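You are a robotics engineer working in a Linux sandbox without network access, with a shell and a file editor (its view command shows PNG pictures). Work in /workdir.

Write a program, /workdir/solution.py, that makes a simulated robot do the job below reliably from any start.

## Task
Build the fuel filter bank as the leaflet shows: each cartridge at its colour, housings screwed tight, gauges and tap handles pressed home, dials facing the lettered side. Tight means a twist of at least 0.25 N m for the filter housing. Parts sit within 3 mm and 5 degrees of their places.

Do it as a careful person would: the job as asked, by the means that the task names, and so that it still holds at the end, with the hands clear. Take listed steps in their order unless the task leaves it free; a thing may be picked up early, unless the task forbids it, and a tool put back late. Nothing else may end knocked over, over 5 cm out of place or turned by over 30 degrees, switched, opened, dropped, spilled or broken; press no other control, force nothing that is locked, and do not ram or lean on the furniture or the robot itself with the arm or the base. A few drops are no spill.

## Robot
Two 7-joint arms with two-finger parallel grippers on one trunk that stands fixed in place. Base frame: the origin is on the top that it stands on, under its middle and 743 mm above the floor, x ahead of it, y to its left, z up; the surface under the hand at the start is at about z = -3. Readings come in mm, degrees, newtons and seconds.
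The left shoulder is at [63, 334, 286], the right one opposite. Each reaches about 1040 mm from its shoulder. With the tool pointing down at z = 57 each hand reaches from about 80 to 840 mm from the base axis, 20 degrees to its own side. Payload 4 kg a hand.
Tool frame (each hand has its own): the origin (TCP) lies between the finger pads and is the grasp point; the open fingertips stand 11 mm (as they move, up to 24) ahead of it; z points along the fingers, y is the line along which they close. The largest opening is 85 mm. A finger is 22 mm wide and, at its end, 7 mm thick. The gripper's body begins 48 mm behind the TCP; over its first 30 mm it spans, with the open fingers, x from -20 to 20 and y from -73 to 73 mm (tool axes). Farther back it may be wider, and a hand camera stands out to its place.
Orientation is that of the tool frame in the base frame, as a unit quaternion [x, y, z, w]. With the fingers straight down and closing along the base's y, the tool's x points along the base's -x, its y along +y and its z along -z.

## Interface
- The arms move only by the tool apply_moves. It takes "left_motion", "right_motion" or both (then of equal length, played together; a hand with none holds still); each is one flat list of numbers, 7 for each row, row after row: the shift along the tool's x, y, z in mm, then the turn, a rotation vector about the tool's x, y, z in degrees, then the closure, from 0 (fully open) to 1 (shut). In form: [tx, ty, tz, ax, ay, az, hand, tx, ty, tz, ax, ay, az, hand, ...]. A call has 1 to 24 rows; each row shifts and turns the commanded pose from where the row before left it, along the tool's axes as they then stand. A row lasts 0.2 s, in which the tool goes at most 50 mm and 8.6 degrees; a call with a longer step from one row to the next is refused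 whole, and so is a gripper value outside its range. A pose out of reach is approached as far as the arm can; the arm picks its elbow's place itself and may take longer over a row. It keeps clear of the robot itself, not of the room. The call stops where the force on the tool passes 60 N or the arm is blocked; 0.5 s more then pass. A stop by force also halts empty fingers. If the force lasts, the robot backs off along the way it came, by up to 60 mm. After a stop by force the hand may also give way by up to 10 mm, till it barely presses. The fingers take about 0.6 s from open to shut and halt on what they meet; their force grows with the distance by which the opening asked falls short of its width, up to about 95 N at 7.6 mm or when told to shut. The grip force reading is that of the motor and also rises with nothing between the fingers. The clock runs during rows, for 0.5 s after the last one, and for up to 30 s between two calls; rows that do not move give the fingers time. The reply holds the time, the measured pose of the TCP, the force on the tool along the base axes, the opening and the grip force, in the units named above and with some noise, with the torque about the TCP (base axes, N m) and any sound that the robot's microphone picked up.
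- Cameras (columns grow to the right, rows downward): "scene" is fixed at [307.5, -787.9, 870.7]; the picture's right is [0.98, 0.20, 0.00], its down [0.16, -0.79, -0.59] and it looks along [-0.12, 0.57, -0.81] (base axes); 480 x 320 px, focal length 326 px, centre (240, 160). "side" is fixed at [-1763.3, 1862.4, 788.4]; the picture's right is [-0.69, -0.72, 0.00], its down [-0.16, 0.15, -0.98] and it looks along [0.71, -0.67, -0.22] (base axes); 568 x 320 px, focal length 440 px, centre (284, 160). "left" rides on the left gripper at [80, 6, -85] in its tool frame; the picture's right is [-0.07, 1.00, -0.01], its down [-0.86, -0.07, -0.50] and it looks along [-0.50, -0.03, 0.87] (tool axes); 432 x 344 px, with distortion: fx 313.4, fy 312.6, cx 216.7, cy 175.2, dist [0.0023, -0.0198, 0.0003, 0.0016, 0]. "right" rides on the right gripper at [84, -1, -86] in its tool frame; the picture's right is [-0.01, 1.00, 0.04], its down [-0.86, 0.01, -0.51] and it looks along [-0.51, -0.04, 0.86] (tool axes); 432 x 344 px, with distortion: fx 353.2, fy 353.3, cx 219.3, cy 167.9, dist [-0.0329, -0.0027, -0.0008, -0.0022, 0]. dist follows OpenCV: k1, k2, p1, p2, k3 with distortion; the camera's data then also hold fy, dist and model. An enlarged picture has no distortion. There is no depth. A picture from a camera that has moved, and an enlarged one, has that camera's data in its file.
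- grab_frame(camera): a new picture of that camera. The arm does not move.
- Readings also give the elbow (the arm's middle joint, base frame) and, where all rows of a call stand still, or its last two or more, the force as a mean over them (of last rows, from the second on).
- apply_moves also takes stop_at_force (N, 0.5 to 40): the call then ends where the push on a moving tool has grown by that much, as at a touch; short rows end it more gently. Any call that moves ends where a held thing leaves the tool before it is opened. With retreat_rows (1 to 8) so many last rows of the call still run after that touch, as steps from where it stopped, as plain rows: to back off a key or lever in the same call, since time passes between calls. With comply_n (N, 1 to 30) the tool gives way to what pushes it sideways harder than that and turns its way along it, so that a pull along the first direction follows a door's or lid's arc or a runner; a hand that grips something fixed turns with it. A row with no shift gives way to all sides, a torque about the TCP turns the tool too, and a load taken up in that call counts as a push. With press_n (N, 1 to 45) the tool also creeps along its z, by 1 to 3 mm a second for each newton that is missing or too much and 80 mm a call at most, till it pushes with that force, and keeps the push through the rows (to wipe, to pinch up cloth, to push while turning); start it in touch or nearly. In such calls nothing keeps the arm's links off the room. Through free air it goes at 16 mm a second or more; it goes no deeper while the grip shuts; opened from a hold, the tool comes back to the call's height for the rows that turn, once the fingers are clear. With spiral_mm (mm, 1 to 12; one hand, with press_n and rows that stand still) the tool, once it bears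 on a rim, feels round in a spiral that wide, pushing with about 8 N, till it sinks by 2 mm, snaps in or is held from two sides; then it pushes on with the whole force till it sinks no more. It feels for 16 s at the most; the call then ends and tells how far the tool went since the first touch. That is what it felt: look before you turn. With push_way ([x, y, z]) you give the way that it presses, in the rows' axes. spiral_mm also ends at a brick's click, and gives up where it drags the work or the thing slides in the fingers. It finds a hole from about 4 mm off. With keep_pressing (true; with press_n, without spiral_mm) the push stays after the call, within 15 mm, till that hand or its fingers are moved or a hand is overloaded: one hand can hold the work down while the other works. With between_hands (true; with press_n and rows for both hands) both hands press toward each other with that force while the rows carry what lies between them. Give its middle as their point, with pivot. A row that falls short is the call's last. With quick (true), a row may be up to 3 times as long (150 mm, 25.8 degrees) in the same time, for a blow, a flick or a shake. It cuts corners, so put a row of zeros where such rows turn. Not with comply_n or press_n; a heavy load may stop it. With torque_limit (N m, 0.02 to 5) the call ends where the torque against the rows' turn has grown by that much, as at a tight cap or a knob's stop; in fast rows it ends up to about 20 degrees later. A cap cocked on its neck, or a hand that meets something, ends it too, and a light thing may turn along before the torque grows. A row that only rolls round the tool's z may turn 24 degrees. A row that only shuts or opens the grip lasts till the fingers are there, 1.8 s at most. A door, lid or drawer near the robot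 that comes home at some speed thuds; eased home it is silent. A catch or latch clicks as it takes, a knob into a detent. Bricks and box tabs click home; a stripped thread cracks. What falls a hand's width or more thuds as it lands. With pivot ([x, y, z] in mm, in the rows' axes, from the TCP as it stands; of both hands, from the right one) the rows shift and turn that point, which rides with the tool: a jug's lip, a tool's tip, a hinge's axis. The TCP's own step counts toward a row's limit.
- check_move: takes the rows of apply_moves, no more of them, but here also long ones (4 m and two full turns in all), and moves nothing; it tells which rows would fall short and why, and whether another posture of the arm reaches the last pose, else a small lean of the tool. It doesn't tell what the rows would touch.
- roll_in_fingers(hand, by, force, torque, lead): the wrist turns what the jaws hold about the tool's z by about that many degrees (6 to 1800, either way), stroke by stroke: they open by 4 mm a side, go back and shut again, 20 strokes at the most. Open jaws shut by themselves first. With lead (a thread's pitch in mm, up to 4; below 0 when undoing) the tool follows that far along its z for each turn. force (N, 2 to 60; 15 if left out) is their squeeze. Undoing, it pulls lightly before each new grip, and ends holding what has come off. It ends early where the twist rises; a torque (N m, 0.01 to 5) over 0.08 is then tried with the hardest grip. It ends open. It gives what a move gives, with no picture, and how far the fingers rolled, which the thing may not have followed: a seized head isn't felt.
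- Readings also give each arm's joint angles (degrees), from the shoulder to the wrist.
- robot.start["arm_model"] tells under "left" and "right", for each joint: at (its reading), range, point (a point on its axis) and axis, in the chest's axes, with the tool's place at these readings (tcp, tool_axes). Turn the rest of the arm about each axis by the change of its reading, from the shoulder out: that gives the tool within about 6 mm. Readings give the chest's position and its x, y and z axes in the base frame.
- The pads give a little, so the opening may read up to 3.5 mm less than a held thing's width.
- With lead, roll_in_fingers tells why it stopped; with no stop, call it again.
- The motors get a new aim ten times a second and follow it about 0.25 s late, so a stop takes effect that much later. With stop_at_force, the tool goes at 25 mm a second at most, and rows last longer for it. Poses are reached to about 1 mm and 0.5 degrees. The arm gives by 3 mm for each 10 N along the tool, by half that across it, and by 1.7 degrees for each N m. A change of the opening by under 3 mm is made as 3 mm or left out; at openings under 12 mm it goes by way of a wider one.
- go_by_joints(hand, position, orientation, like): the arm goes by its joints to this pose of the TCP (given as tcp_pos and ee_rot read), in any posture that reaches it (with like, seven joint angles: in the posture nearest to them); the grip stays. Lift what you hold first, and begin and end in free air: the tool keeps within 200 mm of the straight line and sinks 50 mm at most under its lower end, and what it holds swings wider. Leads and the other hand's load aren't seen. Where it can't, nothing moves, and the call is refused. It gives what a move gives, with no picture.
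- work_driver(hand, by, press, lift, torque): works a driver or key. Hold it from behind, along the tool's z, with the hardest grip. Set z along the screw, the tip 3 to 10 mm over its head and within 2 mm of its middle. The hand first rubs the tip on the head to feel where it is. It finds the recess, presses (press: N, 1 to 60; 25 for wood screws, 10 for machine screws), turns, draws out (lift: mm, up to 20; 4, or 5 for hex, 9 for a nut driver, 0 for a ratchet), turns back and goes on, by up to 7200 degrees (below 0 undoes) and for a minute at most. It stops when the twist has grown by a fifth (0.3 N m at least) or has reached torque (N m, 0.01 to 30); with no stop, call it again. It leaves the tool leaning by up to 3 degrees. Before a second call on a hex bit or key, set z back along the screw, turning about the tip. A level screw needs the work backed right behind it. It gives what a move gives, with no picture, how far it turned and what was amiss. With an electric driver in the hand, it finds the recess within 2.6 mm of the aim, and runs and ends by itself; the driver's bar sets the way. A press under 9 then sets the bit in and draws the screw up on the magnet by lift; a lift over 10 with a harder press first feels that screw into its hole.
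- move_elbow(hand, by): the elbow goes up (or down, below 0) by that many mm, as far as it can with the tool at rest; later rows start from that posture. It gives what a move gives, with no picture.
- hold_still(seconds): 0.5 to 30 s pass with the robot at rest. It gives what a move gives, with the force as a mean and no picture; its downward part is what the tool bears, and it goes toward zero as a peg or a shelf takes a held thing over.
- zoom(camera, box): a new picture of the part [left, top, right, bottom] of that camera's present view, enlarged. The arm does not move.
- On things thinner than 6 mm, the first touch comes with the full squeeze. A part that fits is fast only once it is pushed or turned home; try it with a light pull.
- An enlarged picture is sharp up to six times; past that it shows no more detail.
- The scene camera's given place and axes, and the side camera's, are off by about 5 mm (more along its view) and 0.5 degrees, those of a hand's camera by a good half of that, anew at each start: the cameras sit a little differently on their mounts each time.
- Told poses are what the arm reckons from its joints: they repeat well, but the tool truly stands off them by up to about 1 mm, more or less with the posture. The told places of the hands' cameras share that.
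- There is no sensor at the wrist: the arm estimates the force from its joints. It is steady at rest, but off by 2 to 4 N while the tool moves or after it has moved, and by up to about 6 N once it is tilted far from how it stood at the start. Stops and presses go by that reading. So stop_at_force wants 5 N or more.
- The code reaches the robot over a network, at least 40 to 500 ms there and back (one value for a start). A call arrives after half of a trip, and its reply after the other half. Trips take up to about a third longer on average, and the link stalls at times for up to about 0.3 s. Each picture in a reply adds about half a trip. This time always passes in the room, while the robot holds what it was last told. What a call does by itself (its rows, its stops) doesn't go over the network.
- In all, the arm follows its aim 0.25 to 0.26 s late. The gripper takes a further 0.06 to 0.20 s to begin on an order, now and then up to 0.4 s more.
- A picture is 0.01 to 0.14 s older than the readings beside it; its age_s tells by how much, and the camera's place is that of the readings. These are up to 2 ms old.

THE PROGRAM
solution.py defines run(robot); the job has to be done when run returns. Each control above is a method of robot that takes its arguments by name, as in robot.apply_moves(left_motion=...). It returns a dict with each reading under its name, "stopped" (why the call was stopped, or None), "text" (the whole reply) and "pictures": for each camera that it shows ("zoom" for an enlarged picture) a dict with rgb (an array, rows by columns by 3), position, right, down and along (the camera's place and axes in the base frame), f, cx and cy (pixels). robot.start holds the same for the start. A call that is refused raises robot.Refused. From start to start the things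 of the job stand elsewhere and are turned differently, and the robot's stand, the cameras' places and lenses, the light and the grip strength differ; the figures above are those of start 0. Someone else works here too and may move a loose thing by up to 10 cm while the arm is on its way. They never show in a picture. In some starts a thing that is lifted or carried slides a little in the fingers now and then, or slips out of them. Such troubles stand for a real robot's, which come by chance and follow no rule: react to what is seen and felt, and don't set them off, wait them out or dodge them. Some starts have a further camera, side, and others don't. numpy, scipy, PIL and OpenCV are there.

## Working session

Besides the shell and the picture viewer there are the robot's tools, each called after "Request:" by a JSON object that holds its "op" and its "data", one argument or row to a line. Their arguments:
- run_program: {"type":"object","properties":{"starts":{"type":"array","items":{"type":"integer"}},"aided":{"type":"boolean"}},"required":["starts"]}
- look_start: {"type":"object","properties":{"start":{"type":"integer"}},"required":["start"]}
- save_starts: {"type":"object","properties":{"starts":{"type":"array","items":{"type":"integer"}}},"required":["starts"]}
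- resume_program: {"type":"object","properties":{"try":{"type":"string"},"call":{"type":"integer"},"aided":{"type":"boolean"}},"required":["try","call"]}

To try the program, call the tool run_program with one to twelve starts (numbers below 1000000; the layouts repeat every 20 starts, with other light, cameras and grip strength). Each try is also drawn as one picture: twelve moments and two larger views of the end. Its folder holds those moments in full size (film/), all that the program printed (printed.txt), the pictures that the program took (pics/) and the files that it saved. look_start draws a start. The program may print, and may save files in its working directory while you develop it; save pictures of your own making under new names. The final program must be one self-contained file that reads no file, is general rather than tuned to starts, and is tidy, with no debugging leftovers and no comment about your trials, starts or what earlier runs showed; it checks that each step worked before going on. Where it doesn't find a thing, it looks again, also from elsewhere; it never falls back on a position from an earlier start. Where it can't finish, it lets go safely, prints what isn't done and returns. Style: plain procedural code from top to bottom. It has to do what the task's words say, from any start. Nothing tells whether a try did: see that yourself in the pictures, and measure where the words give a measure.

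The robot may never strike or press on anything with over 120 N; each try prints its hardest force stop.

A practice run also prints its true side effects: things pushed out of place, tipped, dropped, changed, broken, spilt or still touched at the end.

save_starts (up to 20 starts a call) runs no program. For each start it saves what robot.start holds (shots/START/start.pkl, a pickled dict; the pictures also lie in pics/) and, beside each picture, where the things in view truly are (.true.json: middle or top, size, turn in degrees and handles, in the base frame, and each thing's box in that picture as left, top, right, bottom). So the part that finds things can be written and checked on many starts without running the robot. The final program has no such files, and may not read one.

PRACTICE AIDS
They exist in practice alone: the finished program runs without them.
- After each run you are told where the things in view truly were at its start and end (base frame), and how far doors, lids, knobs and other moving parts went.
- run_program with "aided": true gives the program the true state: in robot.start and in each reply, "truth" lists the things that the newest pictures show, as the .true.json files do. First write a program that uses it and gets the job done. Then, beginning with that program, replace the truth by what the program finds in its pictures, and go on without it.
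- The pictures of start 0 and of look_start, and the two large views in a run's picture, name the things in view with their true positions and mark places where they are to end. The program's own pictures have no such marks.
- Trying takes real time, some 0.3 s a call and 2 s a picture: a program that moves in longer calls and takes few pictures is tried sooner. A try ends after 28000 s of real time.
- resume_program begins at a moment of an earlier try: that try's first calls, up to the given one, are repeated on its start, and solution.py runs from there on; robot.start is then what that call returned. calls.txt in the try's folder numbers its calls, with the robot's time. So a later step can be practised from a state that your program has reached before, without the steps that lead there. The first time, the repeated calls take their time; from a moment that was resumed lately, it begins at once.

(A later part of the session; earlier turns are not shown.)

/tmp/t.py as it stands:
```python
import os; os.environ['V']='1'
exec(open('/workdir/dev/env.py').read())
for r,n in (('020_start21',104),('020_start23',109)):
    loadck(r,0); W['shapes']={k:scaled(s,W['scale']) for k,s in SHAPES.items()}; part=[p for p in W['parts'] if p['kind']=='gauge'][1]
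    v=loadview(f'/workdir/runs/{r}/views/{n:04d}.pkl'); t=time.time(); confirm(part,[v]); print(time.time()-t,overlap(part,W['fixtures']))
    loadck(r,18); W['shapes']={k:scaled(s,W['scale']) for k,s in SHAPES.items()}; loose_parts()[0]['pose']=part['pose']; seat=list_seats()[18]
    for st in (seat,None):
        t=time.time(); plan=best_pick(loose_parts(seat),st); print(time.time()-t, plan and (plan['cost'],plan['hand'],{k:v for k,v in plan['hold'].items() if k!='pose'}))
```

```bash
cd /workdir && ls src dev runs && wc -l src/*.py && cat dev/mk.sh && cat dev/e7.py
```

```text
dev:
banks.pkl
base0.py
dbg.py
e1.py
e2.py
e3.py
e4.py
e5.py
e6.py
e7.py
e8.py
env.py
fake.py
kin0.py
lens0.pkl
lg.sh
log.py
mk.sh
mont.py
rect.py
seed0.py
sub.py
t_bank.py
t_col.py
t_find.py
t_man.py
t_parts.py
t_tray.py
tf.sh

runs:
002_start0
003_start0
004_start0
005_start0
006_start0
007_start0
007_start19
008_start0
009_start0
010_start0
011_start0
012_start22
012_start26
013_start20
013_start21
013_start31
013_start39
014_start22
014_start23
015_start20
016_start20
017_start20
018_start20
019_start20
020_start0
020_start21
020_start22
020_start23
020_start24
020_start25
021_start0

src:
p0_geom.py
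p1_shapes.py
p2_fit.py
p3_move.py
p4a_scan.py
p4b_find.py
p4c_survey.py
p5_plan.py
p6_hand.py
p7_job.py
  150 src/p0_geom.py
  136 src/p1_shapes.py
  131 src/p2_fit.py
  396 src/p3_move.py
  130 src/p4a_scan.py
  239 src/p4b_find.py
  190 src/p4c_survey.py
  207 src/p5_plan.py
  321 src/p6_hand.py
  114 src/p7_job.py
 2014 total
#!/bin/bash
# mk.sh exp.py [fake]: builds solution.py from src + dev add-ons + experiment
cd /workdir
if [ "$2" = fake ]; then mkdir -p /tmp/f; (echo FAKE=1; cat src/p*.py dev/dbg.py dev/log.py dev/fake.py dev/seed0.py $1; echo 'run(Fake(0))') > /tmp/f/t.py; cd /tmp/f; python3 t.py
else cat src/p*.py dev/dbg.py dev/log.py dev/seed0.py $1 > solution.py; fi
_fill=fill; _run=run
def fill(seat):
    W['k']=W.get('k',-1)+1; print('SEAT',W['k'],sort_of(seat),'wall',round(time.time()-T0)); checkpoint(str(W['k'])); return _fill(seat)
def run(robot):
    global T0; T0=time.time()
    if os.path.exists('/workdir/dev/resume.txt') and robot.start['t']>1:
        d,k=open('/workdir/dev/resume.txt').read().split()
        W.update(L(f'/workdir/runs/{d}/ck_{k}.pkl')); st=L(f'/workdir/runs/{d}/start.pkl'); pickle.dump(st,open('start.pkl','wb'))
        W.update(robot=robot,now={**st,**robot.start},k=int(k)-1); robot.start=st
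        seats=list_seats()[int(k):]
        while seats and fill(seats[0]): seats.pop(0)
        stand_clear(); print('LEFT',len(seats))
    else:
        pickle.dump({k:v for k,v in robot.start.items()},open('start.pkl','wb')); _run(robot)
    _print(''.join(l for l in open('log.txt') if l.startswith(('Setback','Not','The','No ','Look','LEFT'))), 'wall',round(time.time()-T0))
```

```bash
cd /workdir && cat src/p0_geom.py src/p1_shapes.py src/p2_fit.py
```

```text
"""Builds the fuel filter bank: seal rings, core tubes, cartridges, end plugs, housings, tap handles, gauges.

Lengths are in mm, angles in degrees, poses are 4 x 4 matrices in the base frame.
"""
import functools
import itertools

import cv2
import numpy as np
from scipy.spatial.transform import Rotation

HANDS = ("left", "right")
OTHER = {"left": "right", "right": "left"}
UP = np.array([0.0, 0.0, 1.0])

# What is known about the robot and the bench; run() fills it.
W = {}


# ---------------------------------------------------------------- poses

def shift(x=0.0, y=0.0, z=0.0):
    pose = np.eye(4)
    pose[:3, 3] = x, y, z
    return pose


def turn(x=0.0, y=0.0, z=0.0):
    """The pose that turns by a rotation vector."""
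    pose = np.eye(4)
    pose[:3, :3] = cv2.Rodrigues(np.radians([float(x), float(y), float(z)]))[0]
    return pose


def magnify(scale):
    return np.diag([scale, scale, scale, 1.0])


def turn_of(pose):
    """The rotation vector of a pose."""
    return np.degrees(Rotation.from_matrix(pose[:3, :3]).as_rotvec())


def inv(pose):
    return np.linalg.inv(pose)


def apply(pose, points):
    return np.asarray(points, float) @ pose[:3, :3].T + pose[:3, 3]


def norm(vectors):
    return np.linalg.norm(vectors, axis=-1)


def unit(vectors):
    return vectors / np.maximum(norm(vectors), 1e-9)[..., None]


def heading(vector):
    return np.degrees(np.arctan2(vector[1], vector[0]))


def frame(origin, z, x):
    """The pose at origin with this z axis and its x axis as near to x as can be."""
    z = unit(np.asarray(z, float))
    y = unit(np.cross(z, x))
    pose = shift(*origin)
    pose[:3, :3] = np.column_stack([np.cross(y, z), y, z])
    return pose


def six(values):
    return shift(*values[:3]) @ turn(*values[3:6])


def nudge(pose, values, about):
    """The pose, shifted and turned about a point by six values in the outer frame's axes."""
    return shift(*about) @ six(values) @ shift(*-np.asarray(about)) @ pose


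def apart(a, b):
    """By how many mm or degrees two poses differ, whichever is more."""
    return max(norm(a[:3, 3] - b[:3, 3]), norm(turn_of(inv(a) @ b)))


def blend(a, b, share):
    pose = a @ turn(*turn_of(inv(a) @ b) * share)
    pose[:3, 3] += (b[:3, 3] - a[:3, 3]) * share
    return pose


# ---------------------------------------------------------------- solids
# A shape is a list of convex solids. Each has corners, which give its outline in a picture,
# and a box or cylinder round them, which serves for distances and for what it hides.

def block(centre, half, pose=np.eye(4)):
    corners = np.array(list(itertools.product((-1, 1), repeat=3))) * half
    return {"pose": pose @ shift(*centre), "half": np.array(half, float), "round": False, "corners": corners}


def lathe(profile, pose=np.eye(4)):
    """A turned solid from (z, radius) pairs; a single pair makes a flat rim."""
    z, r = np.array(profile, float).T
    middle = (z.min() + z.max()) / 2
    a = np.radians(np.arange(0, 360, 7.5))
    corners = np.vstack([np.column_stack([q * np.cos(a), q * np.sin(a), 0 * a + h - middle]) for h, q in zip(z, r)])
    return {"pose": pose @ shift(z=middle), "half": np.array([r.max(), r.max(), z.max() - middle]),
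            "round": True, "corners": corners}


def rod(radius, low, high, pose=np.eye(4)):
    return lathe([(low, radius), (high, radius)], pose)


def placed(shape, pose):
    return [dict(solid, pose=pose @ solid["pose"]) for solid in shape]


def scaled(shape, scale):
    return [dict(solid, pose=shift(*solid["pose"][:3, 3] * (scale - 1)) @ solid["pose"],
                 half=solid["half"] * scale, corners=solid["corners"] * scale) for solid in shape]


def corners_of(shape):
    return np.vstack([apply(solid["pose"], solid["corners"]) for solid in shape])


def distance(solid, points):
    """Signed distance of points from a solid."""
    local = (points - solid["pose"][:3, 3]) @ solid["pose"][:3, :3]
    over = np.abs(local) - solid["half"]
    if solid["round"]:
        over = np.stack([norm(local[..., :2]) - solid["half"][0], over[..., 2]], -1)
    return norm(np.maximum(over, 0)) + np.minimum(over.max(-1), 0)


def hides(solid, points, eye, margin=0.0):
    """Whether the solid stands between each point and the eye."""
    start = (points - solid["pose"][:3, 3]) @ solid["pose"][:3, :3]
    way = (eye - points) @ solid["pose"][:3, :3] + 1e-9
    half = solid["half"] + margin
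    low, high = np.sort([(-half - start) / way, (half - start) / way], axis=0)
    if solid["round"]:
        a, b = (way[:, :2] ** 2).sum(1), (way[:, :2] * start[:, :2]).sum(1)
        root = np.sqrt(np.maximum(b * b - a * ((start[:, :2] ** 2).sum(1) - half[0] ** 2), 0))
        low[:, 0], high[:, 0] = (-b - root) / a, (-b + root) / a
    return np.minimum(high.min(1), 1) > np.maximum(low.max(1), 0.002)


# ---------------------------------------------------------------- the things of the job, at scale 1
# A part's frame has its origin under its foot and z up, as it sits on the bank. The bank's frame lies in the
# middle of its top face, with x from IN to OUT and y away from the lettered side.

def rounded_bar(centre, half, radius):
    bar = block(centre, half)
    ways = unit(np.array([w for w in itertools.product((0, 1, 2), repeat=3) if max(w) == 2], float))
    bar["corners"] = np.vstack([(bar["half"] - radius + radius * ways) * side for side in np.sign(bar["corners"])])
    return bar


SHAPES = {
    "ring": [rod(24.5, 0, 3.6), lathe([(3.6, 19.85)])],
    "tube": [lathe([(0, 7.9), (0.8, 8.5), (64.7, 8.5), (65.5, 7.9)]), lathe([(65.5, 6.05)]), lathe([(0, 6.05)])],
    "cartridge": [rod(16.35, 0, 65.5), lathe([(65.5, 8.9)]), lathe([(0, 8.9)])],
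    "plug": [lathe([(0, 4.4), (2, 5.8), (11.2, 5.8)]), rod(15.3, 11.2, 14.9),
             lathe([(14.9, 7), (24.3, 7), (25.3, 6)])],
    "housing": [rod(24, 0, 16.2), rod(23.3, 16.2, 78.5), rod(24, 78.5, 91),
                lathe([(91, 23.3), (94.5, 23.3), (97.4, 22.1), (98.6, 19.2)])],
    "handle": [block((0, 0, 6.65), (7.5, 7.5, 6.65)), rounded_bar((0, 0, 19.1), (21.25, 7.25, 6), 3.45)],
    "gauge": [lathe([(0, 3.35), (2.05, 4.6), (13.7, 4.6)]), rod(7.9, 13.7, 23.3),
              lathe([(-9.1, 18.3), (-8.7, 19.45), (8.1, 19.45), (8.7, 18.85)], shift(z=41.7) @ turn(x=90))],
}

STATIONS = [shift(76.35 * i) for i in (-1, 0, 1)]
TAPS = [shift(133.2 * i, -24.2) for i in (-1, 1)]
SOCKETS = [shift(133.2 * i, 24.2) for i in (-1, 1)]
BANK_HEIGHT, BOSS_HEIGHT, TAP_HEIGHT, SOCKET_HEIGHT = 33.6, 14.1, 10.3, 14.9

BANK_PLATES = [block((0, 0, -31.5), (163.4, 54, 2.1)), block((0, 0, -0.5), (152.3, 43.5, 0.5))]
FITTINGS = (BANK_PLATES[:1]
            + [lathe([(BOSS_HEIGHT, 5.65), (31.6, 5.65), (33, 3.95)], at) for at in STATIONS]
            + [rod(9.75, 0, SOCKET_HEIGHT, at) for at in SOCKETS]
            + [rod(9.9, 0, TAP_HEIGHT, at) for at in TAPS]
            + [block((0, 0, 16.55), (2.9, 2.9, 6.25), at) for at in TAPS])
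BANK_EDGES = (FITTINGS + BANK_PLATES[1:]
              + [lathe([rim], at) for at in STATIONS for rim in ((BOSS_HEIGHT, 17.95), (33, 3.95))])
BANK = (FITTINGS + [block((0, 0, -15), (152.3, 43.5, 15)), rod(7, -176, 176, shift(z=-15) @ turn(y=90))]
        + [rod(19.2, 0, BOSS_HEIGHT, at) for at in STATIONS])

# The tray's frame lies in the middle of its top, with the ring rails toward -y.
TRAY_HEIGHT, RAIL_HEIGHT = 8.8, 7.9
TRAY = ([block((0, 0, -TRAY_HEIGHT / 2), (106.5, 116, TRAY_HEIGHT / 2))]
        + [rod(9.7, 0, 14.6, shift(70.7 * i, -26.2)) for i in (-1, 0, 1)]
        + [rod(9.5, 0, 16.6, shift(37.8 * i, 32.2)) for i in (-1, 1)]
        + [rod(5.7, 0, 17, shift(70.7 * i, 93.7)) for i in (-1, 0, 1)]
        + [block((70.7 * i + 11.5 * j, -85.7, RAIL_HEIGHT / 2), (2.6, 29.6, RAIL_HEIGHT / 2))
           for i in (-1, 0, 1) for j in (-1, 1)])

# The leaflet's frame lies on the bench under the middle of its lower edge, and it leans back toward +y.
LEAFLET = [block((0, 141, -1), (195, 141, 1), turn(x=60)), block((0, 141, -1), (225, 141, 1), turn(x=60)),
           block((0, 110, 50), (225, 50, 50))]

# The robot's fixed parts: the foot, bracket and pole of its head, and the columns of the arms.
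SHOULDERS = {"left": np.array([60.0, 330.0, 286.0]), "right": np.array([60.0, -330.0, 286.0])}
STAND = ([rod(52, -10, 90), block((-10, 0, 105), (95, 32, 22)),
          rod(22, 0, 1100, frame((3, 0, 105), (-0.22, -0.02, 1), (1, 0, 0)))]
         + [rod(50, -10, 335, shift(*at[:2])) for at in SHOULDERS.values()]
         + [block((*at[:2], -4), (54, 54, 8)) for at in SHOULDERS.values()])


# ---------------------------------------------------------------- the hand, in the tool's frame

FULL_OPENING = 85.2


def tip_reach(opening):
    """How far the fingertips stand ahead of the TCP: the fingers swing forward as they shut."""
    return np.sqrt(57.15 ** 2 - (opening / 2 - 5.5) ** 2) - 32.5


def hand_shape(opening):
    tip, gap = tip_reach(opening), opening / 2
    shape = [rod(38, -310, -100), block((0, 0, -75), (20, 42, 27)), block((-45, 0, -102), (12, 18, 19)),
             block((65, 0, -112), (32, 8, 16)), block((86, 0, -97), (18, 20, 19)), block((55, 0, -155), (26, 47, 14))]
    for side in (-1, 1):
        shape += [block((0, side * (gap + 3.4), tip - 20), (11, 3.4, 18)),
                  block((0, side * (gap + 3.4), tip - 2), (8.5, 3.4, 2)),
                  block((0, side * (gap + 10), tip - 23), (8, 3.4, 16.5)),
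                  block((0, side * (gap + 16), tip - 50), (19.5, 16, 12)),
                  block((0, side * (gap / 5 + 45), tip - 82), (14, 20, 22))]
    return shape


def pad_edges():
    """The outlines of the fully open pads, and the seams between their rubber and metal."""
    a = np.radians(np.arange(0, 91, 15))
    face = [(side * x, z) for side in (-1, 1)
            for x, z in [(10.9, -25.7), *zip(6.3 + 4.6 * np.cos(a), 6.4 + 4.6 * np.sin(a))]]
    edges = []
    for side in (-1, 1):
        for corners in ([(x, side * y, z) for x, z in face for y in (42.6, 49.26)],
                        [(10.9, side * 44.18, z) for z in (-24.7, 7)]):
            edges.append(dict(block((0, 0, 0), (0, 0, 0)), corners=np.array(corners)))
    return edges


def skin(shape):
    """Points spread over the surface of a shape."""
    points = []
    for solid in shape:
        half = solid["half"]
        grid = np.array(list(itertools.product(
            *[np.linspace(-1, 1, 2 + int(2 * h / np.clip(half.min() + 4, 8, 20))) for h in half])))
        grid = grid[np.abs(grid).max(1) == 1]
        if solid["round"]:
            grid[:, :2] = unit(grid[:, :2]) * np.abs(grid[:, :2]).max(1)[:, None]
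        points.append(apply(solid["pose"], grid * half))
    return np.vstack(points)


@functools.cache
def hand_skin(opening):
    return skin(hand_shape(opening))


def clearance(points, solids, limit):
    """The least distance between the points and the solids, counted up to limit."""
    if not solids:
        return limit
    poses, halves = np.array([s["pose"] for s in solids]), np.array([s["half"] for s in solids])
    extents = (np.abs(poses[:, :3, :3]) * halves[:, None]).sum(2)
    apart = np.maximum(points.min(0) - poses[:, :3, 3], poses[:, :3, 3] - points.max(0)) - extents
    return min([limit] + [distance(solids[i], points).min() for i in np.flatnonzero(apart.max(1) < limit)])


def shape_of(part, pose=None):
    return placed(W["shapes"][part["kind"]], part["pose"] if pose is None else pose)


def obstacles(but=None):
    """All that stands on the bench, except one part and what the hands hold."""
    parts = [p for p in W["parts"] if p is not but and all(p is not held for held in W["held"].values())]
    return STAND + W["fixtures"] + [solid for part in parts for solid in shape_of(part)]


# ---------------------------------------------------------------- fitting shapes to pictures

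def make_view(hand, picture):
    """A picture without distortion, with its camera's told pose and its edges."""
    rgb = np.ascontiguousarray(picture["rgb"], np.uint8)
    f, cx, cy = picture["f"], picture["cx"] - 0.5, picture["cy"] - 0.5
    if "dist" in picture:
        lens = np.array([[f, 0, cx], [0, picture.get("fy", f), cy], [0, 0, 1]])
        plain = np.array([[f, 0, cx], [0, f, cy], [0, 0, 1]])
        maps = cv2.initUndistortRectifyMap(lens, np.array(picture["dist"], float), None, plain,
                                           rgb.shape[1::-1], cv2.CV_32FC1)
        rgb = cv2.remap(rgb, *maps, cv2.INTER_CUBIC, borderMode=cv2.BORDER_REPLICATE)
    tone = cv2.GaussianBlur(20 * np.sqrt(rgb.astype(np.float32) + 10), (0, 0), 0.9)
    return {"hand": hand, "rgb": rgb, "f": f, "centre": np.array([cx, cy]), "size": np.array(rgb.shape[1::-1]),
            "told": frame(picture["position"], picture["along"], picture["right"]),
            "slopes": [cv2.Sobel(tone, cv2.CV_32F, *d) / 8 for d in ((1, 0), (0, 1))]}


def eye_of(view):
    return view["told"] @ W["lens_error"][view["hand"]]


def pixels(view, local):
    """Pixels of points given in the camera's frame."""
    return view["centre"] + view["f"] * local[..., :2] / np.maximum(local[..., 2:], 1)


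def project(view, points):
    return pixels(view, apply(inv(eye_of(view)), points))


def in_picture(view, uv, border=2):
    return ((uv > border) & (uv < view["size"] - 1 - border)).all(-1)


def sample(image, uv):
    return cv2.remap(image, uv.astype(np.float32), None, cv2.INTER_LINEAR, borderMode=cv2.BORDER_REPLICATE)


def outline(shape, pose, view, screens):
    """Visible points along the outlines of a shape's solids, in the shape's frame, and their normals in the picture.

    The pose and the screens (solids that may hide the shape) are given in the camera's frame.
    """
    points, normals, owners = [], [], []
    for index, solid in enumerate(shape):
        corners = apply(solid["pose"], solid["corners"])
        local = apply(pose, corners)
        if local[:, 2].min() < 20:
            continue
        uv = pixels(view, local)
        first = cv2.convexHull(uv.astype(np.float32), returnPoints=False)[:, 0]
        second = np.roll(first, -1)
        sides = uv[second] - uv[first]
        run_up = np.r_[0, np.cumsum(norm(sides))]
        along = np.arange(1.0, run_up[-1], np.clip(run_up[-1] / 120, 2, 8))
        side = np.searchsorted(run_up, along) - 1
        share = (along - run_up[side]) / norm(sides)[side]
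        a, b = first[side], second[side]
        share = share * local[a, 2] / (share * local[a, 2] + (1 - share) * local[b, 2])
        points.append(corners[a] + share[:, None] * (corners[b] - corners[a]))
        normals.append(unit(sides[side])[:, ::-1] * (1, -1))
        owners.append(np.full(len(side), index))
    if not points:
        return np.zeros((0, 3)), np.zeros((0, 2))
    points, normals, owners = np.vstack(points), np.vstack(normals), np.concatenate(owners)
    keep = in_picture(view, pixels(view, apply(pose, points)))
    points, normals, owners = points[keep], normals[keep], owners[keep]
    keep, eye, local = np.ones(len(points), bool), inv(pose)[:3, 3], apply(pose, points)
    for index, solid in enumerate(shape):
        if solid["half"].min() > 0:
            keep &= (owners == index) | ~hides(solid, points, eye)
    for solid in screens:
        keep &= ~hides(solid, local, np.zeros(3))
    return points[keep], normals[keep]


def edge_strength(view, uv, normals):
    """How strong an edge across each normal is at the pixels uv (points x trials x 2)."""
    dx, dy = (sample(slope, uv) for slope in view["slopes"])
    nx, ny = normals.astype(np.float32).T[:, :, None, None]
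    return np.maximum(norm(dx * nx + dy * ny) - norm(dx * ny - dy * nx), 0) * in_picture(view, uv, 0)


def nearest_edges(view, uv, normals, reach):
    """For each outline point, the distance along its normal to the likeliest edge, and a weight from 0 to 1."""
    steps = np.arange(-reach - 1, reach + 1.1, 1.0)
    strength = edge_strength(view, uv[:, None] + normals[:, None] * steps[:, None], normals)
    before, here, after = strength[:, :-2], strength[:, 1:-1], strength[:, 2:]
    weight = (here >= before) * (here > after) * here ** 2 / (here ** 2 + 2.5 ** 2)
    best = np.arange(len(uv)), np.argmax(weight * here ** 0.25 * np.exp(-(steps[1:-1] / reach) ** 2), 1)
    bend = np.minimum(before[best] - 2 * here[best] + after[best], -1e-6)
    return steps[1:-1][best[1]] + np.clip((before[best] - after[best]) / (2 * bend), -0.5, 0.5), weight[best]


def fit(terms, spread, reaches, guess=None):
    """Finds the parameters that lay outlines on the edges of pictures.

    A term is (shape, view, where, screens); where(parameters) gives the shape's pose in that camera's frame.
    spread is how far each parameter is expected to lie from zero, reaches are the search widths in pixels.
    Returns the parameters and, for each term, the share of its outline that lies on an edge.
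    """
    spread = np.asarray(spread, float)
    values = np.zeros(len(spread)) if guess is None else np.array(guess, float)
    for reach in reaches:
        slopes, misses, weights, shares = [], [], [], []
        for shape, view, where, screens in terms:
            pose = where(values)
            points, normals = outline(shape, pose, view, screens)
            if len(points) < 8:
                shares.append(0.0)
                continue
            uv = pixels(view, apply(pose, points))
            miss, weight = nearest_edges(view, uv, normals, reach)
            moved = [pixels(view, apply(where(values + step), points)) - uv for step in np.diag(spread) * 1e-3]
            slopes.append((np.array(moved) * normals).sum(-1).T * 1e3)
            misses.append(miss)
            weights.append(weight)
            shares.append(float(np.mean((weight > 0.25) & (np.abs(miss) < 1.5))))
        if not slopes:
            break
        slope, miss, weight = np.vstack(slopes), np.concatenate(misses), np.concatenate(weights)
        change = np.zeros(len(spread))
        for _ in range(6):
            trust = 0.2 * weight / (1 + ((miss - slope @ change) / (0.25 * reach)) ** 2)
            change = np.linalg.solve((slope.T * trust) @ slope + np.eye(len(spread)),
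                                     (slope.T * trust) @ miss - values / spread)
        values = values + change * spread
    return values, shares
```

```bash
cd /workdir && cat src/p3_move.py
```

```text
# ---------------------------------------------------------------- the arms' geometry

UPPER_ARM, FOREARM, WRIST_TO_TCP, LINK_RADIUS = 420.8, 314.3, 309.6, 50.0
JOINT_MARGINS = np.array([8, 6, 8, 2.5, 8, 5, 6])

# Joints 2 to 6 of an arm that is drawn in.
TUCKED, UPRIGHT = (-20.0, 0, 105, 0, 90), (0.0, 0, 92, 0, 88)


def forward(hand, angles):
    """The tool's pose, and a point and the direction of each joint's axis."""
    model = W["robot"].start["arm_model"][hand]
    pose, points, axes = shift(*W["robot"].start["chest position"]), [], []
    for point, axis, angle in zip(np.array(model["point"]), np.array(model["axis"]), angles - np.array(model["at"])):
        points.append(apply(pose, point))
        axes.append(pose[:3, :3] @ axis)
        step = turn(*axis * angle)
        step[:3, 3] = point - step[:3, :3] @ point
        pose = pose @ step
    return pose @ frame(model["tcp"], model["tool_axes"][2], model["tool_axes"][0]), np.array(points), np.array(axes)


def within_limits(hand, angles, share=1.0):
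    low, high = np.array(W["robot"].start["arm_model"][hand]["range"]).T
    return bool(np.all((angles > low + share * JOINT_MARGINS) & (angles < high - share * JOINT_MARGINS)))


def reach_from(hand, angles, pose):
    """The joint angles that the arm comes to when it goes from these to the pose, or None."""
    for _ in range(25):
        now, points, axes = forward(hand, angles)
        miss = np.r_[pose[:3, 3] - now[:3, 3], 300 * np.radians(turn_of(pose @ inv(now)))]
        if norm(miss) < 0.3:
            return angles if within_limits(hand, angles) else None
        slope = np.vstack([np.cross(axes, now[:3, 3] - points).T, 300 * axes.T])
        change = np.degrees(slope.T @ np.linalg.solve(slope @ slope.T + 25 * np.eye(6), miss))
        angles = angles + change * min(1, 12 / np.abs(change).max())
    return None


def rough_postures(hand, pose):
    """Joint angles that about reach the pose with the elbow up, the easiest first."""
    span = pose[:3, 3] - WRIST_TO_TCP * pose[:3, 2] - SHOULDERS[hand]
    if not 240 < norm(span) < UPPER_ARM + FOREARM - 12:
        return []
    side = 1 if hand == "left" else -1
    out = (UPPER_ARM ** 2 - FOREARM ** 2 + span @ span) / (2 * norm(span))
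    found = []
    for swivel, lean, flip in itertools.product(range(-60, 61, 12), (1, -1), (1, -1)):
        elbow = apply(frame((0, 0, 0), span, UP) @ turn(z=swivel), (np.sqrt(UPPER_ARM ** 2 - out ** 2), 0, out))
        angles, axes = [], np.eye(4)
        for link, sign in ((unit(elbow), lean), (unit(span - elbow), 1), (pose[:3, 2], flip)):
            local = link @ axes[:3, :3]
            angles += [heading(sign * local), sign * np.degrees(np.arccos(np.clip(local[2], -1, 1)))]
            axes = axes @ turn(z=angles[-2]) @ turn(y=angles[-1])
        angles = np.array(angles + [heading(-pose[:3, 0] @ axes[:3, :3])]) * (-side, 1, side, 1, side, 1, side)
        if within_limits(hand, angles, 0.0):
            cramped = max(0, 25 - abs(angles[5])) + 12 * (flip < 0) + max(0, abs(angles[6]) - 150)
            found.append((abs(swivel) + 0.3 * (abs(angles[2]) + abs(angles[4])) + 2 * cramped, angles))
    return [angles for _, angles in sorted(found, key=lambda item: item[0])]


def link_points(hand, angles):
    """Points along the middle of the upper arm and the forearm."""
    points = forward(hand, angles)[1]
    return np.vstack([np.linspace(points[1], points[3], 9)[3:], np.linspace(points[3], points[5], 7)[1:]])


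def link(a, b):
    return rod(LINK_RADIUS, -45, norm(b - a) + 45, frame(a, b - a, (0.6, 0.8, 0.01)))


def arm_shape(hand, angles):
    """The upper arm, the forearm, the hand and what it holds."""
    pose, points, _ = forward(hand, angles)
    links = [link(points[1], points[3]), link(points[3], points[5])]
    return links + placed(hand_shape(opening(hand)) + load_shape(hand), pose)


def load_shape(hand):
    part = W["held"][hand]
    return shape_of(part, part["in_hand"]) if part else []


def arm_clearance(hand, angles, tool_points, solids, limit):
    """How far the arm, with these points riding on its tool, stays from the solids and the bench."""
    points = apply(forward(hand, angles)[0], tool_points)
    return min(clearance(points, solids, limit), points[:, 2].min() - W["bench"],
               clearance(link_points(hand, angles), solids, limit + LINK_RADIUS) - LINK_RADIUS)


def folds_onto_itself(hand, angles, gap=12):
    pose, points, _ = forward(hand, angles)
    return clearance(apply(pose, hand_skin(60)), [link(points[1], points[3])], gap) < gap


def posture_for(hand, poses, solids=()):
    """Joint angles for the first pose from which straight moves reach all the others, or None."""
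    solids = STAND + W["fixtures"] + list(solids)
    for angles in rough_postures(hand, poses[0])[:6]:
        chain = []
        for pose in poses:
            angles = reach_from(hand, angles, pose)
            if angles is None or clearance(link_points(hand, angles), solids, 99) < LINK_RADIUS + 25:
                break
            if folds_onto_itself(hand, angles, 20):
                break
            chain.append(angles)
        else:
            return chain[0]
    return None


# ---------------------------------------------------------------- moving

STILL = np.zeros(6)


class Setback(Exception):
    """A step did not work out."""


class Refusal(Setback):
    """The robot would not do a call."""


def require(condition, trouble):
    if not condition:
        raise Setback(trouble)


def call(control, **arguments):
    try:
        reply = getattr(W["robot"], control)(**arguments)
    except W["robot"].Refused as refusal:
        raise Refusal(str(refusal)) from None
    W["now"] = {**W["now"], **reply}
    return reply


def tool(hand):
    pose = shift(*W["now"][hand + "_tcp_pos"])
    pose[:3, :3] = Rotation.from_quat(W["now"][hand + "_ee_rot"]).as_matrix()
    return pose


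def joints(hand):
    return np.array(W["now"][hand + "_joint angles"], float)


def opening(hand):
    return W["now"][hand + "_gripper_width"]


def is_holding(hand):
    """Whether something keeps the fingers wider than they were told to be."""
    return opening(hand) > FULL_OPENING * (1 - W["closure"][hand]) + 0.7


def play(hand, steps, **options):
    """Plays rows of shift and turn with the grip as it was last set."""
    rows = [float(value) for step in steps for value in (*step, W["closure"][hand])]
    return call("apply_moves", **{hand + "_motion": rows}, **options)


def set_opening(hand, width):
    closure = float(np.clip(1 - width / FULL_OPENING, 0, 1))
    if abs(closure - W["closure"][hand]) > 0.01:
        W["closure"][hand] = closure
        play(hand, [STILL])


def glide(hand, pose, pace=30.0, **options):
    """Moves the tool in a straight line, by at most pace mm a row. Tells why it was stopped, if it was."""
    start = W["aim"][hand]
    count = int(max(norm(pose[:3, 3] - start[:3, 3]) / pace, norm(turn_of(inv(start) @ pose)) / 7)) + 1
    way = [blend(start, pose, share) for share in np.linspace(0, 1, count + 1)]
    steps = [np.r_[(inv(a) @ b)[:3, 3], turn_of(inv(a) @ b)] for a, b in zip(way, way[1:])]
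    for first in range(0, count, 24):
        stopped = play(hand, steps[first:first + 24], **options)["stopped"]
        if stopped:
            break
    W["aim"][hand] = tool(hand) if stopped else pose
    return stopped


def glide_freely(hand, pose, pace=30.0, within=2.0):
    """Moves the tool through free air, and makes up for what it falls short."""
    for _ in range(3):
        stopped = glide(hand, pose, pace)
        require(not stopped, f"the {hand} arm was stopped ({stopped})")
        if within < 2:
            pause()
        miss = inv(pose) @ tool(hand)
        if max(norm(miss[:3, 3]), norm(turn_of(miss))) < within:
            return
        W["aim"][hand] = blend(pose, tool(hand), 1 if norm(miss[:3, 3]) > 2 else 0.7)
    require(norm(miss[:3, 3]) < 3, f"the {hand} hand did not get there")


def settle(hand, pose):
    glide_freely(hand, pose, 15, within=0.6)


def feel_to(hand, pose, pace=5.0):
    """Moves the tool slowly, till it is there or touches something. Tells whether it touched."""
    return bool(glide(hand, pose, pace, stop_at_force=8))


def sunk(hand, depth):
    """The arm's aim, set so far below the height at which the tool stands."""
    return shift(z=tool(hand)[2, 3] - depth - W["aim"][hand][2, 3]) @ W["aim"][hand]


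def press(hand, newtons, **options):
    """Pushes straight down. The arm's aim then lies below the tool by as much as the arm gives."""
    reply = play(hand, [STILL] * 6, press_n=newtons, push_way=(-tool(hand)[2, :3]).tolist(), **options)
    W["aim"][hand] = tool(hand) if reply["stopped"] else sunk(hand, 0.4 * newtons)


def roll(hand, **arguments):
    """Turns what is between the fingers about the tool's axis. Tells why it stopped, if it did."""
    stopped = call("roll_in_fingers", hand=hand, **arguments)["stopped"]
    W["aim"][hand], W["closure"][hand] = tool(hand), 1 - opening(hand) / FULL_OPENING
    return stopped


def joint_steps(start, goal):
    return np.linspace(start, goal, 2 + int(np.abs(goal - start) @ (11, 11, 8, 9, 6, 6, 2) / 22))


def find_route(hand, goal, other_at=None):
    """Joint angles to pass through, so that the arm gets to the goal clear of everything; or None."""
    start = joints(hand)
    solids = obstacles() + arm_shape(OTHER[hand], joints(OTHER[hand]) if other_at is None else other_at)
    points = np.vstack([hand_skin(round(opening(hand)))] + [skin([solid]) for solid in load_shape(hand)])
    gaps = [arm_clearance(hand, end, points, solids, 32) for end in (start, goal)]
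    if gaps[1] < 1:
        return None
    room = min(gaps) - 0.2 * abs(min(gaps)) - 0.5
    sides = []
    for end in (start, goal):
        pose = forward(hand, end)[0]
        near = [reach_from(hand, end, away) for away in (pose @ shift(z=-90), shift(z=130) @ pose)]
        tucked = np.r_[np.clip(end[0] - end[2], -160, 160), TUCKED, end[6]]
        sides.append([angles for angles in near if angles is not None] + [tucked])
    stops = [start] + sides[0] + sides[1][::-1] + [goal]

    @functools.cache
    def is_free(a, b):
        return all(arm_clearance(hand, angles, points, solids, 32) > room and not folds_onto_itself(hand, angles)
                   for angles in joint_steps(stops[a], stops[b])[1:-1])

    routes = [(0, *between, len(stops) - 1) for count in range(len(stops) - 1)
              for between in itertools.combinations(range(1, len(stops) - 1), count)]
    for route in sorted(routes, key=lambda r: sum(norm(stops[a] - stops[b]) + 15 for a, b in zip(r, r[1:]))):
        if all(is_free(a, b) for a, b in zip(route, route[1:])):
            return [stops[i] for i in route[1:]]
    return None


def go_leg(hand, goal, halvings=3):
    """Goes to these joint angles. A leg that the robot declines is halved, and a short one is made by rows."""
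    pose = forward(hand, goal)[0]
    try:
        stopped = call("go_by_joints", hand=hand, position=pose[:3, 3].tolist(), like=goal.tolist(),
                       orientation=Rotation.from_matrix(pose[:3, :3]).as_quat().tolist())["stopped"]
        W["aim"][hand] = tool(hand) if stopped else pose
    except Refusal:
        if halvings:
            go_leg(hand, (joints(hand) + goal) / 2, halvings - 1)
            return go_leg(hand, goal, halvings - 1)
        stopped = glide(hand, pose)
        if apart(tool(hand), pose) > 5:
            raise
    require(not stopped, f"the {hand} arm was stopped ({stopped})")


def swing(hand, goal):
    """Goes straight in joint space, in legs that are short enough to keep the tool near a straight line."""
    way = np.array([forward(hand, angles)[0][:3, 3] for angles in np.linspace(joints(hand), goal, 9)])
    bulge = max(norm(way - np.linspace(way[0], way[-1], 9)).max(), 4 * (way[[0, -1], 2].min() - way[:, 2].min()))
    for angles in np.linspace(joints(hand), goal, 2 + int(np.sqrt(bulge / 120)))[1:]:
        go_leg(hand, angles)


def follow(hand, route):
    """Takes the arm along a route. Tells whether there was one and the robot agreed to it."""
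    try:
        for angles in route or ():
            swing(hand, angles)
    except Refusal:
        return False
    return bool(route)


def parkings(hand, firsts=(-50, -90, -10, -130, 30)):
    return [np.r_[first, bends, joints(hand)[6]] for bends in (TUCKED, UPRIGHT) for first in firsts]


def make_room(hand, postures, wanted=80):
    """Tucks the other arm away if it is nearer than wanted to any of these postures of this one."""
    other = OTHER[hand]
    solids = [solid for angles in postures for solid in arm_shape(hand, angles)]

    def gap(angles):
        return arm_clearance(other, angles, hand_skin(round(opening(other))), solids, wanted)

    if not W["held"][other] and gap(joints(other)) < wanted:
        for goal in sorted(parkings(other), key=gap, reverse=True):
            if gap(goal) < gap(joints(other)) + 5 or follow(other, find_route(other, goal)):
                return


def travel(hand, goal, then=()):
    """Takes the arm to these joint angles, with room for the straight moves that follow. Tells whether it could."""
    ahead = [goal] + [angles for pose in then if (angles := reach_from(hand, goal, pose)) is not None]
    make_room(hand, ahead + list(np.linspace(joints(hand), goal, 6)[1:-1]))
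    other, route = OTHER[hand], find_route(hand, goal)
    for parked in () if route or W["held"][other] else parkings(other):
        if find_route(hand, goal, parked) and follow(other, find_route(other, parked)):
            return follow(hand, find_route(hand, goal, parked))
    return follow(hand, route)


# ---------------------------------------------------------------- looking

def tool_in_camera(hand):
    return inv(W["lens_error"][hand]) @ np.mean(W["mounts"][hand], axis=0)


def look(hand, points=None, margin=8.0):
    """A view from a hand's camera: all it sees, or enlarged round some points."""
    if points is None:
        picture = call("grab_frame", camera=hand)["pictures"][hand]
    else:
        lens = W["robot"].start["pictures"][hand]
        size = np.array(np.shape(lens["rgb"])[1::-1])
        local = apply(tool_in_camera(hand) @ inv(tool(hand)), points)
        uv = pixels({"centre": np.array([lens["cx"], lens["cy"]]), "f": lens["f"]}, local)
        half = np.ptp(uv, axis=0) / 2 + margin * lens["f"] / max(local[:, 2].min(), 50)
        half = size * np.clip((half / size).max(), 1 / 12, 1 / 2)
        middle = np.clip((uv.min(0) + uv.max(0)) / 2, half, size - half)
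        box = [int(round(edge)) for edge in (*(middle - half), *(middle + half))]
        picture = call("zoom", camera=hand, box=box)["pictures"]["zoom"]
    view = make_view(hand, picture)
    W["mounts"][hand].append(inv(view["told"]) @ tool(hand))
    view["fingers"] = hand_shape(opening(hand))[6:]
    view["arms"] = arm_shape(hand, joints(hand))[:1] + arm_shape(OTHER[hand], joints(OTHER[hand]))[:18]
    return view


def screens_in(view, solids=()):
    """The robot's own parts and some further solids, in the frame of the view's camera."""
    eye = inv(eye_of(view))
    screens = placed(view["fingers"], tool_in_camera(view["hand"]))
    for solid in placed(view["arms"] + list(solids), eye):
        centre, radius = solid["pose"][:3, 3], norm(solid["half"])
        if centre[2] < 2 * radius or in_picture(view, pixels(view, centre), -1.5 * radius * view["f"] / centre[2]):
            screens.append(solid)
    return screens


def pause():
    call("hold_still", seconds=0.5)


def aim_camera(hand, target, away, leans=(0, 15, 30), spins=range(0, 360, 30), bearings=range(0, 360, 45)):
    """Points a hand's camera at the target from about so far away. Tells whether it could."""
    options = []
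    for lean in leans:
        for bearing, spin in itertools.product(bearings if lean else (0,), spins):
            line = (turn(z=bearing) @ turn(y=lean))[:3, 2]
            pose = frame(target + away * line, -line, turn(z=spin)[:3, 0]) @ tool_in_camera(hand)
            options.append((2 * abs(lean - leans[0]) + slant(pose) + 0.3 * norm(turn_of(inv(tool(hand)) @ pose)), pose))
    solids = obstacles()
    for _, pose in sorted(options, key=lambda option: option[0]):
        eye = (pose @ inv(tool_in_camera(hand)))[:3, 3]
        if slant(pose) > 62 or clearance(apply(pose, hand_skin(85)), solids, 30) < 30:
            continue
        angles = posture_for(hand, [pose])
        if angles is None or any(hides(s, target[None], eye, 15)[0] for s in STAND + arm_shape(hand, angles)[:1]):
            continue
        if not travel(hand, angles):
            break
        set_opening(hand, FULL_OPENING)
        pause()
        return True
    return False


def slant(pose):
    """How far the tool is from pointing straight down."""
    return np.degrees(np.arccos(np.clip(-pose[2, 2], -1, 1)))
```

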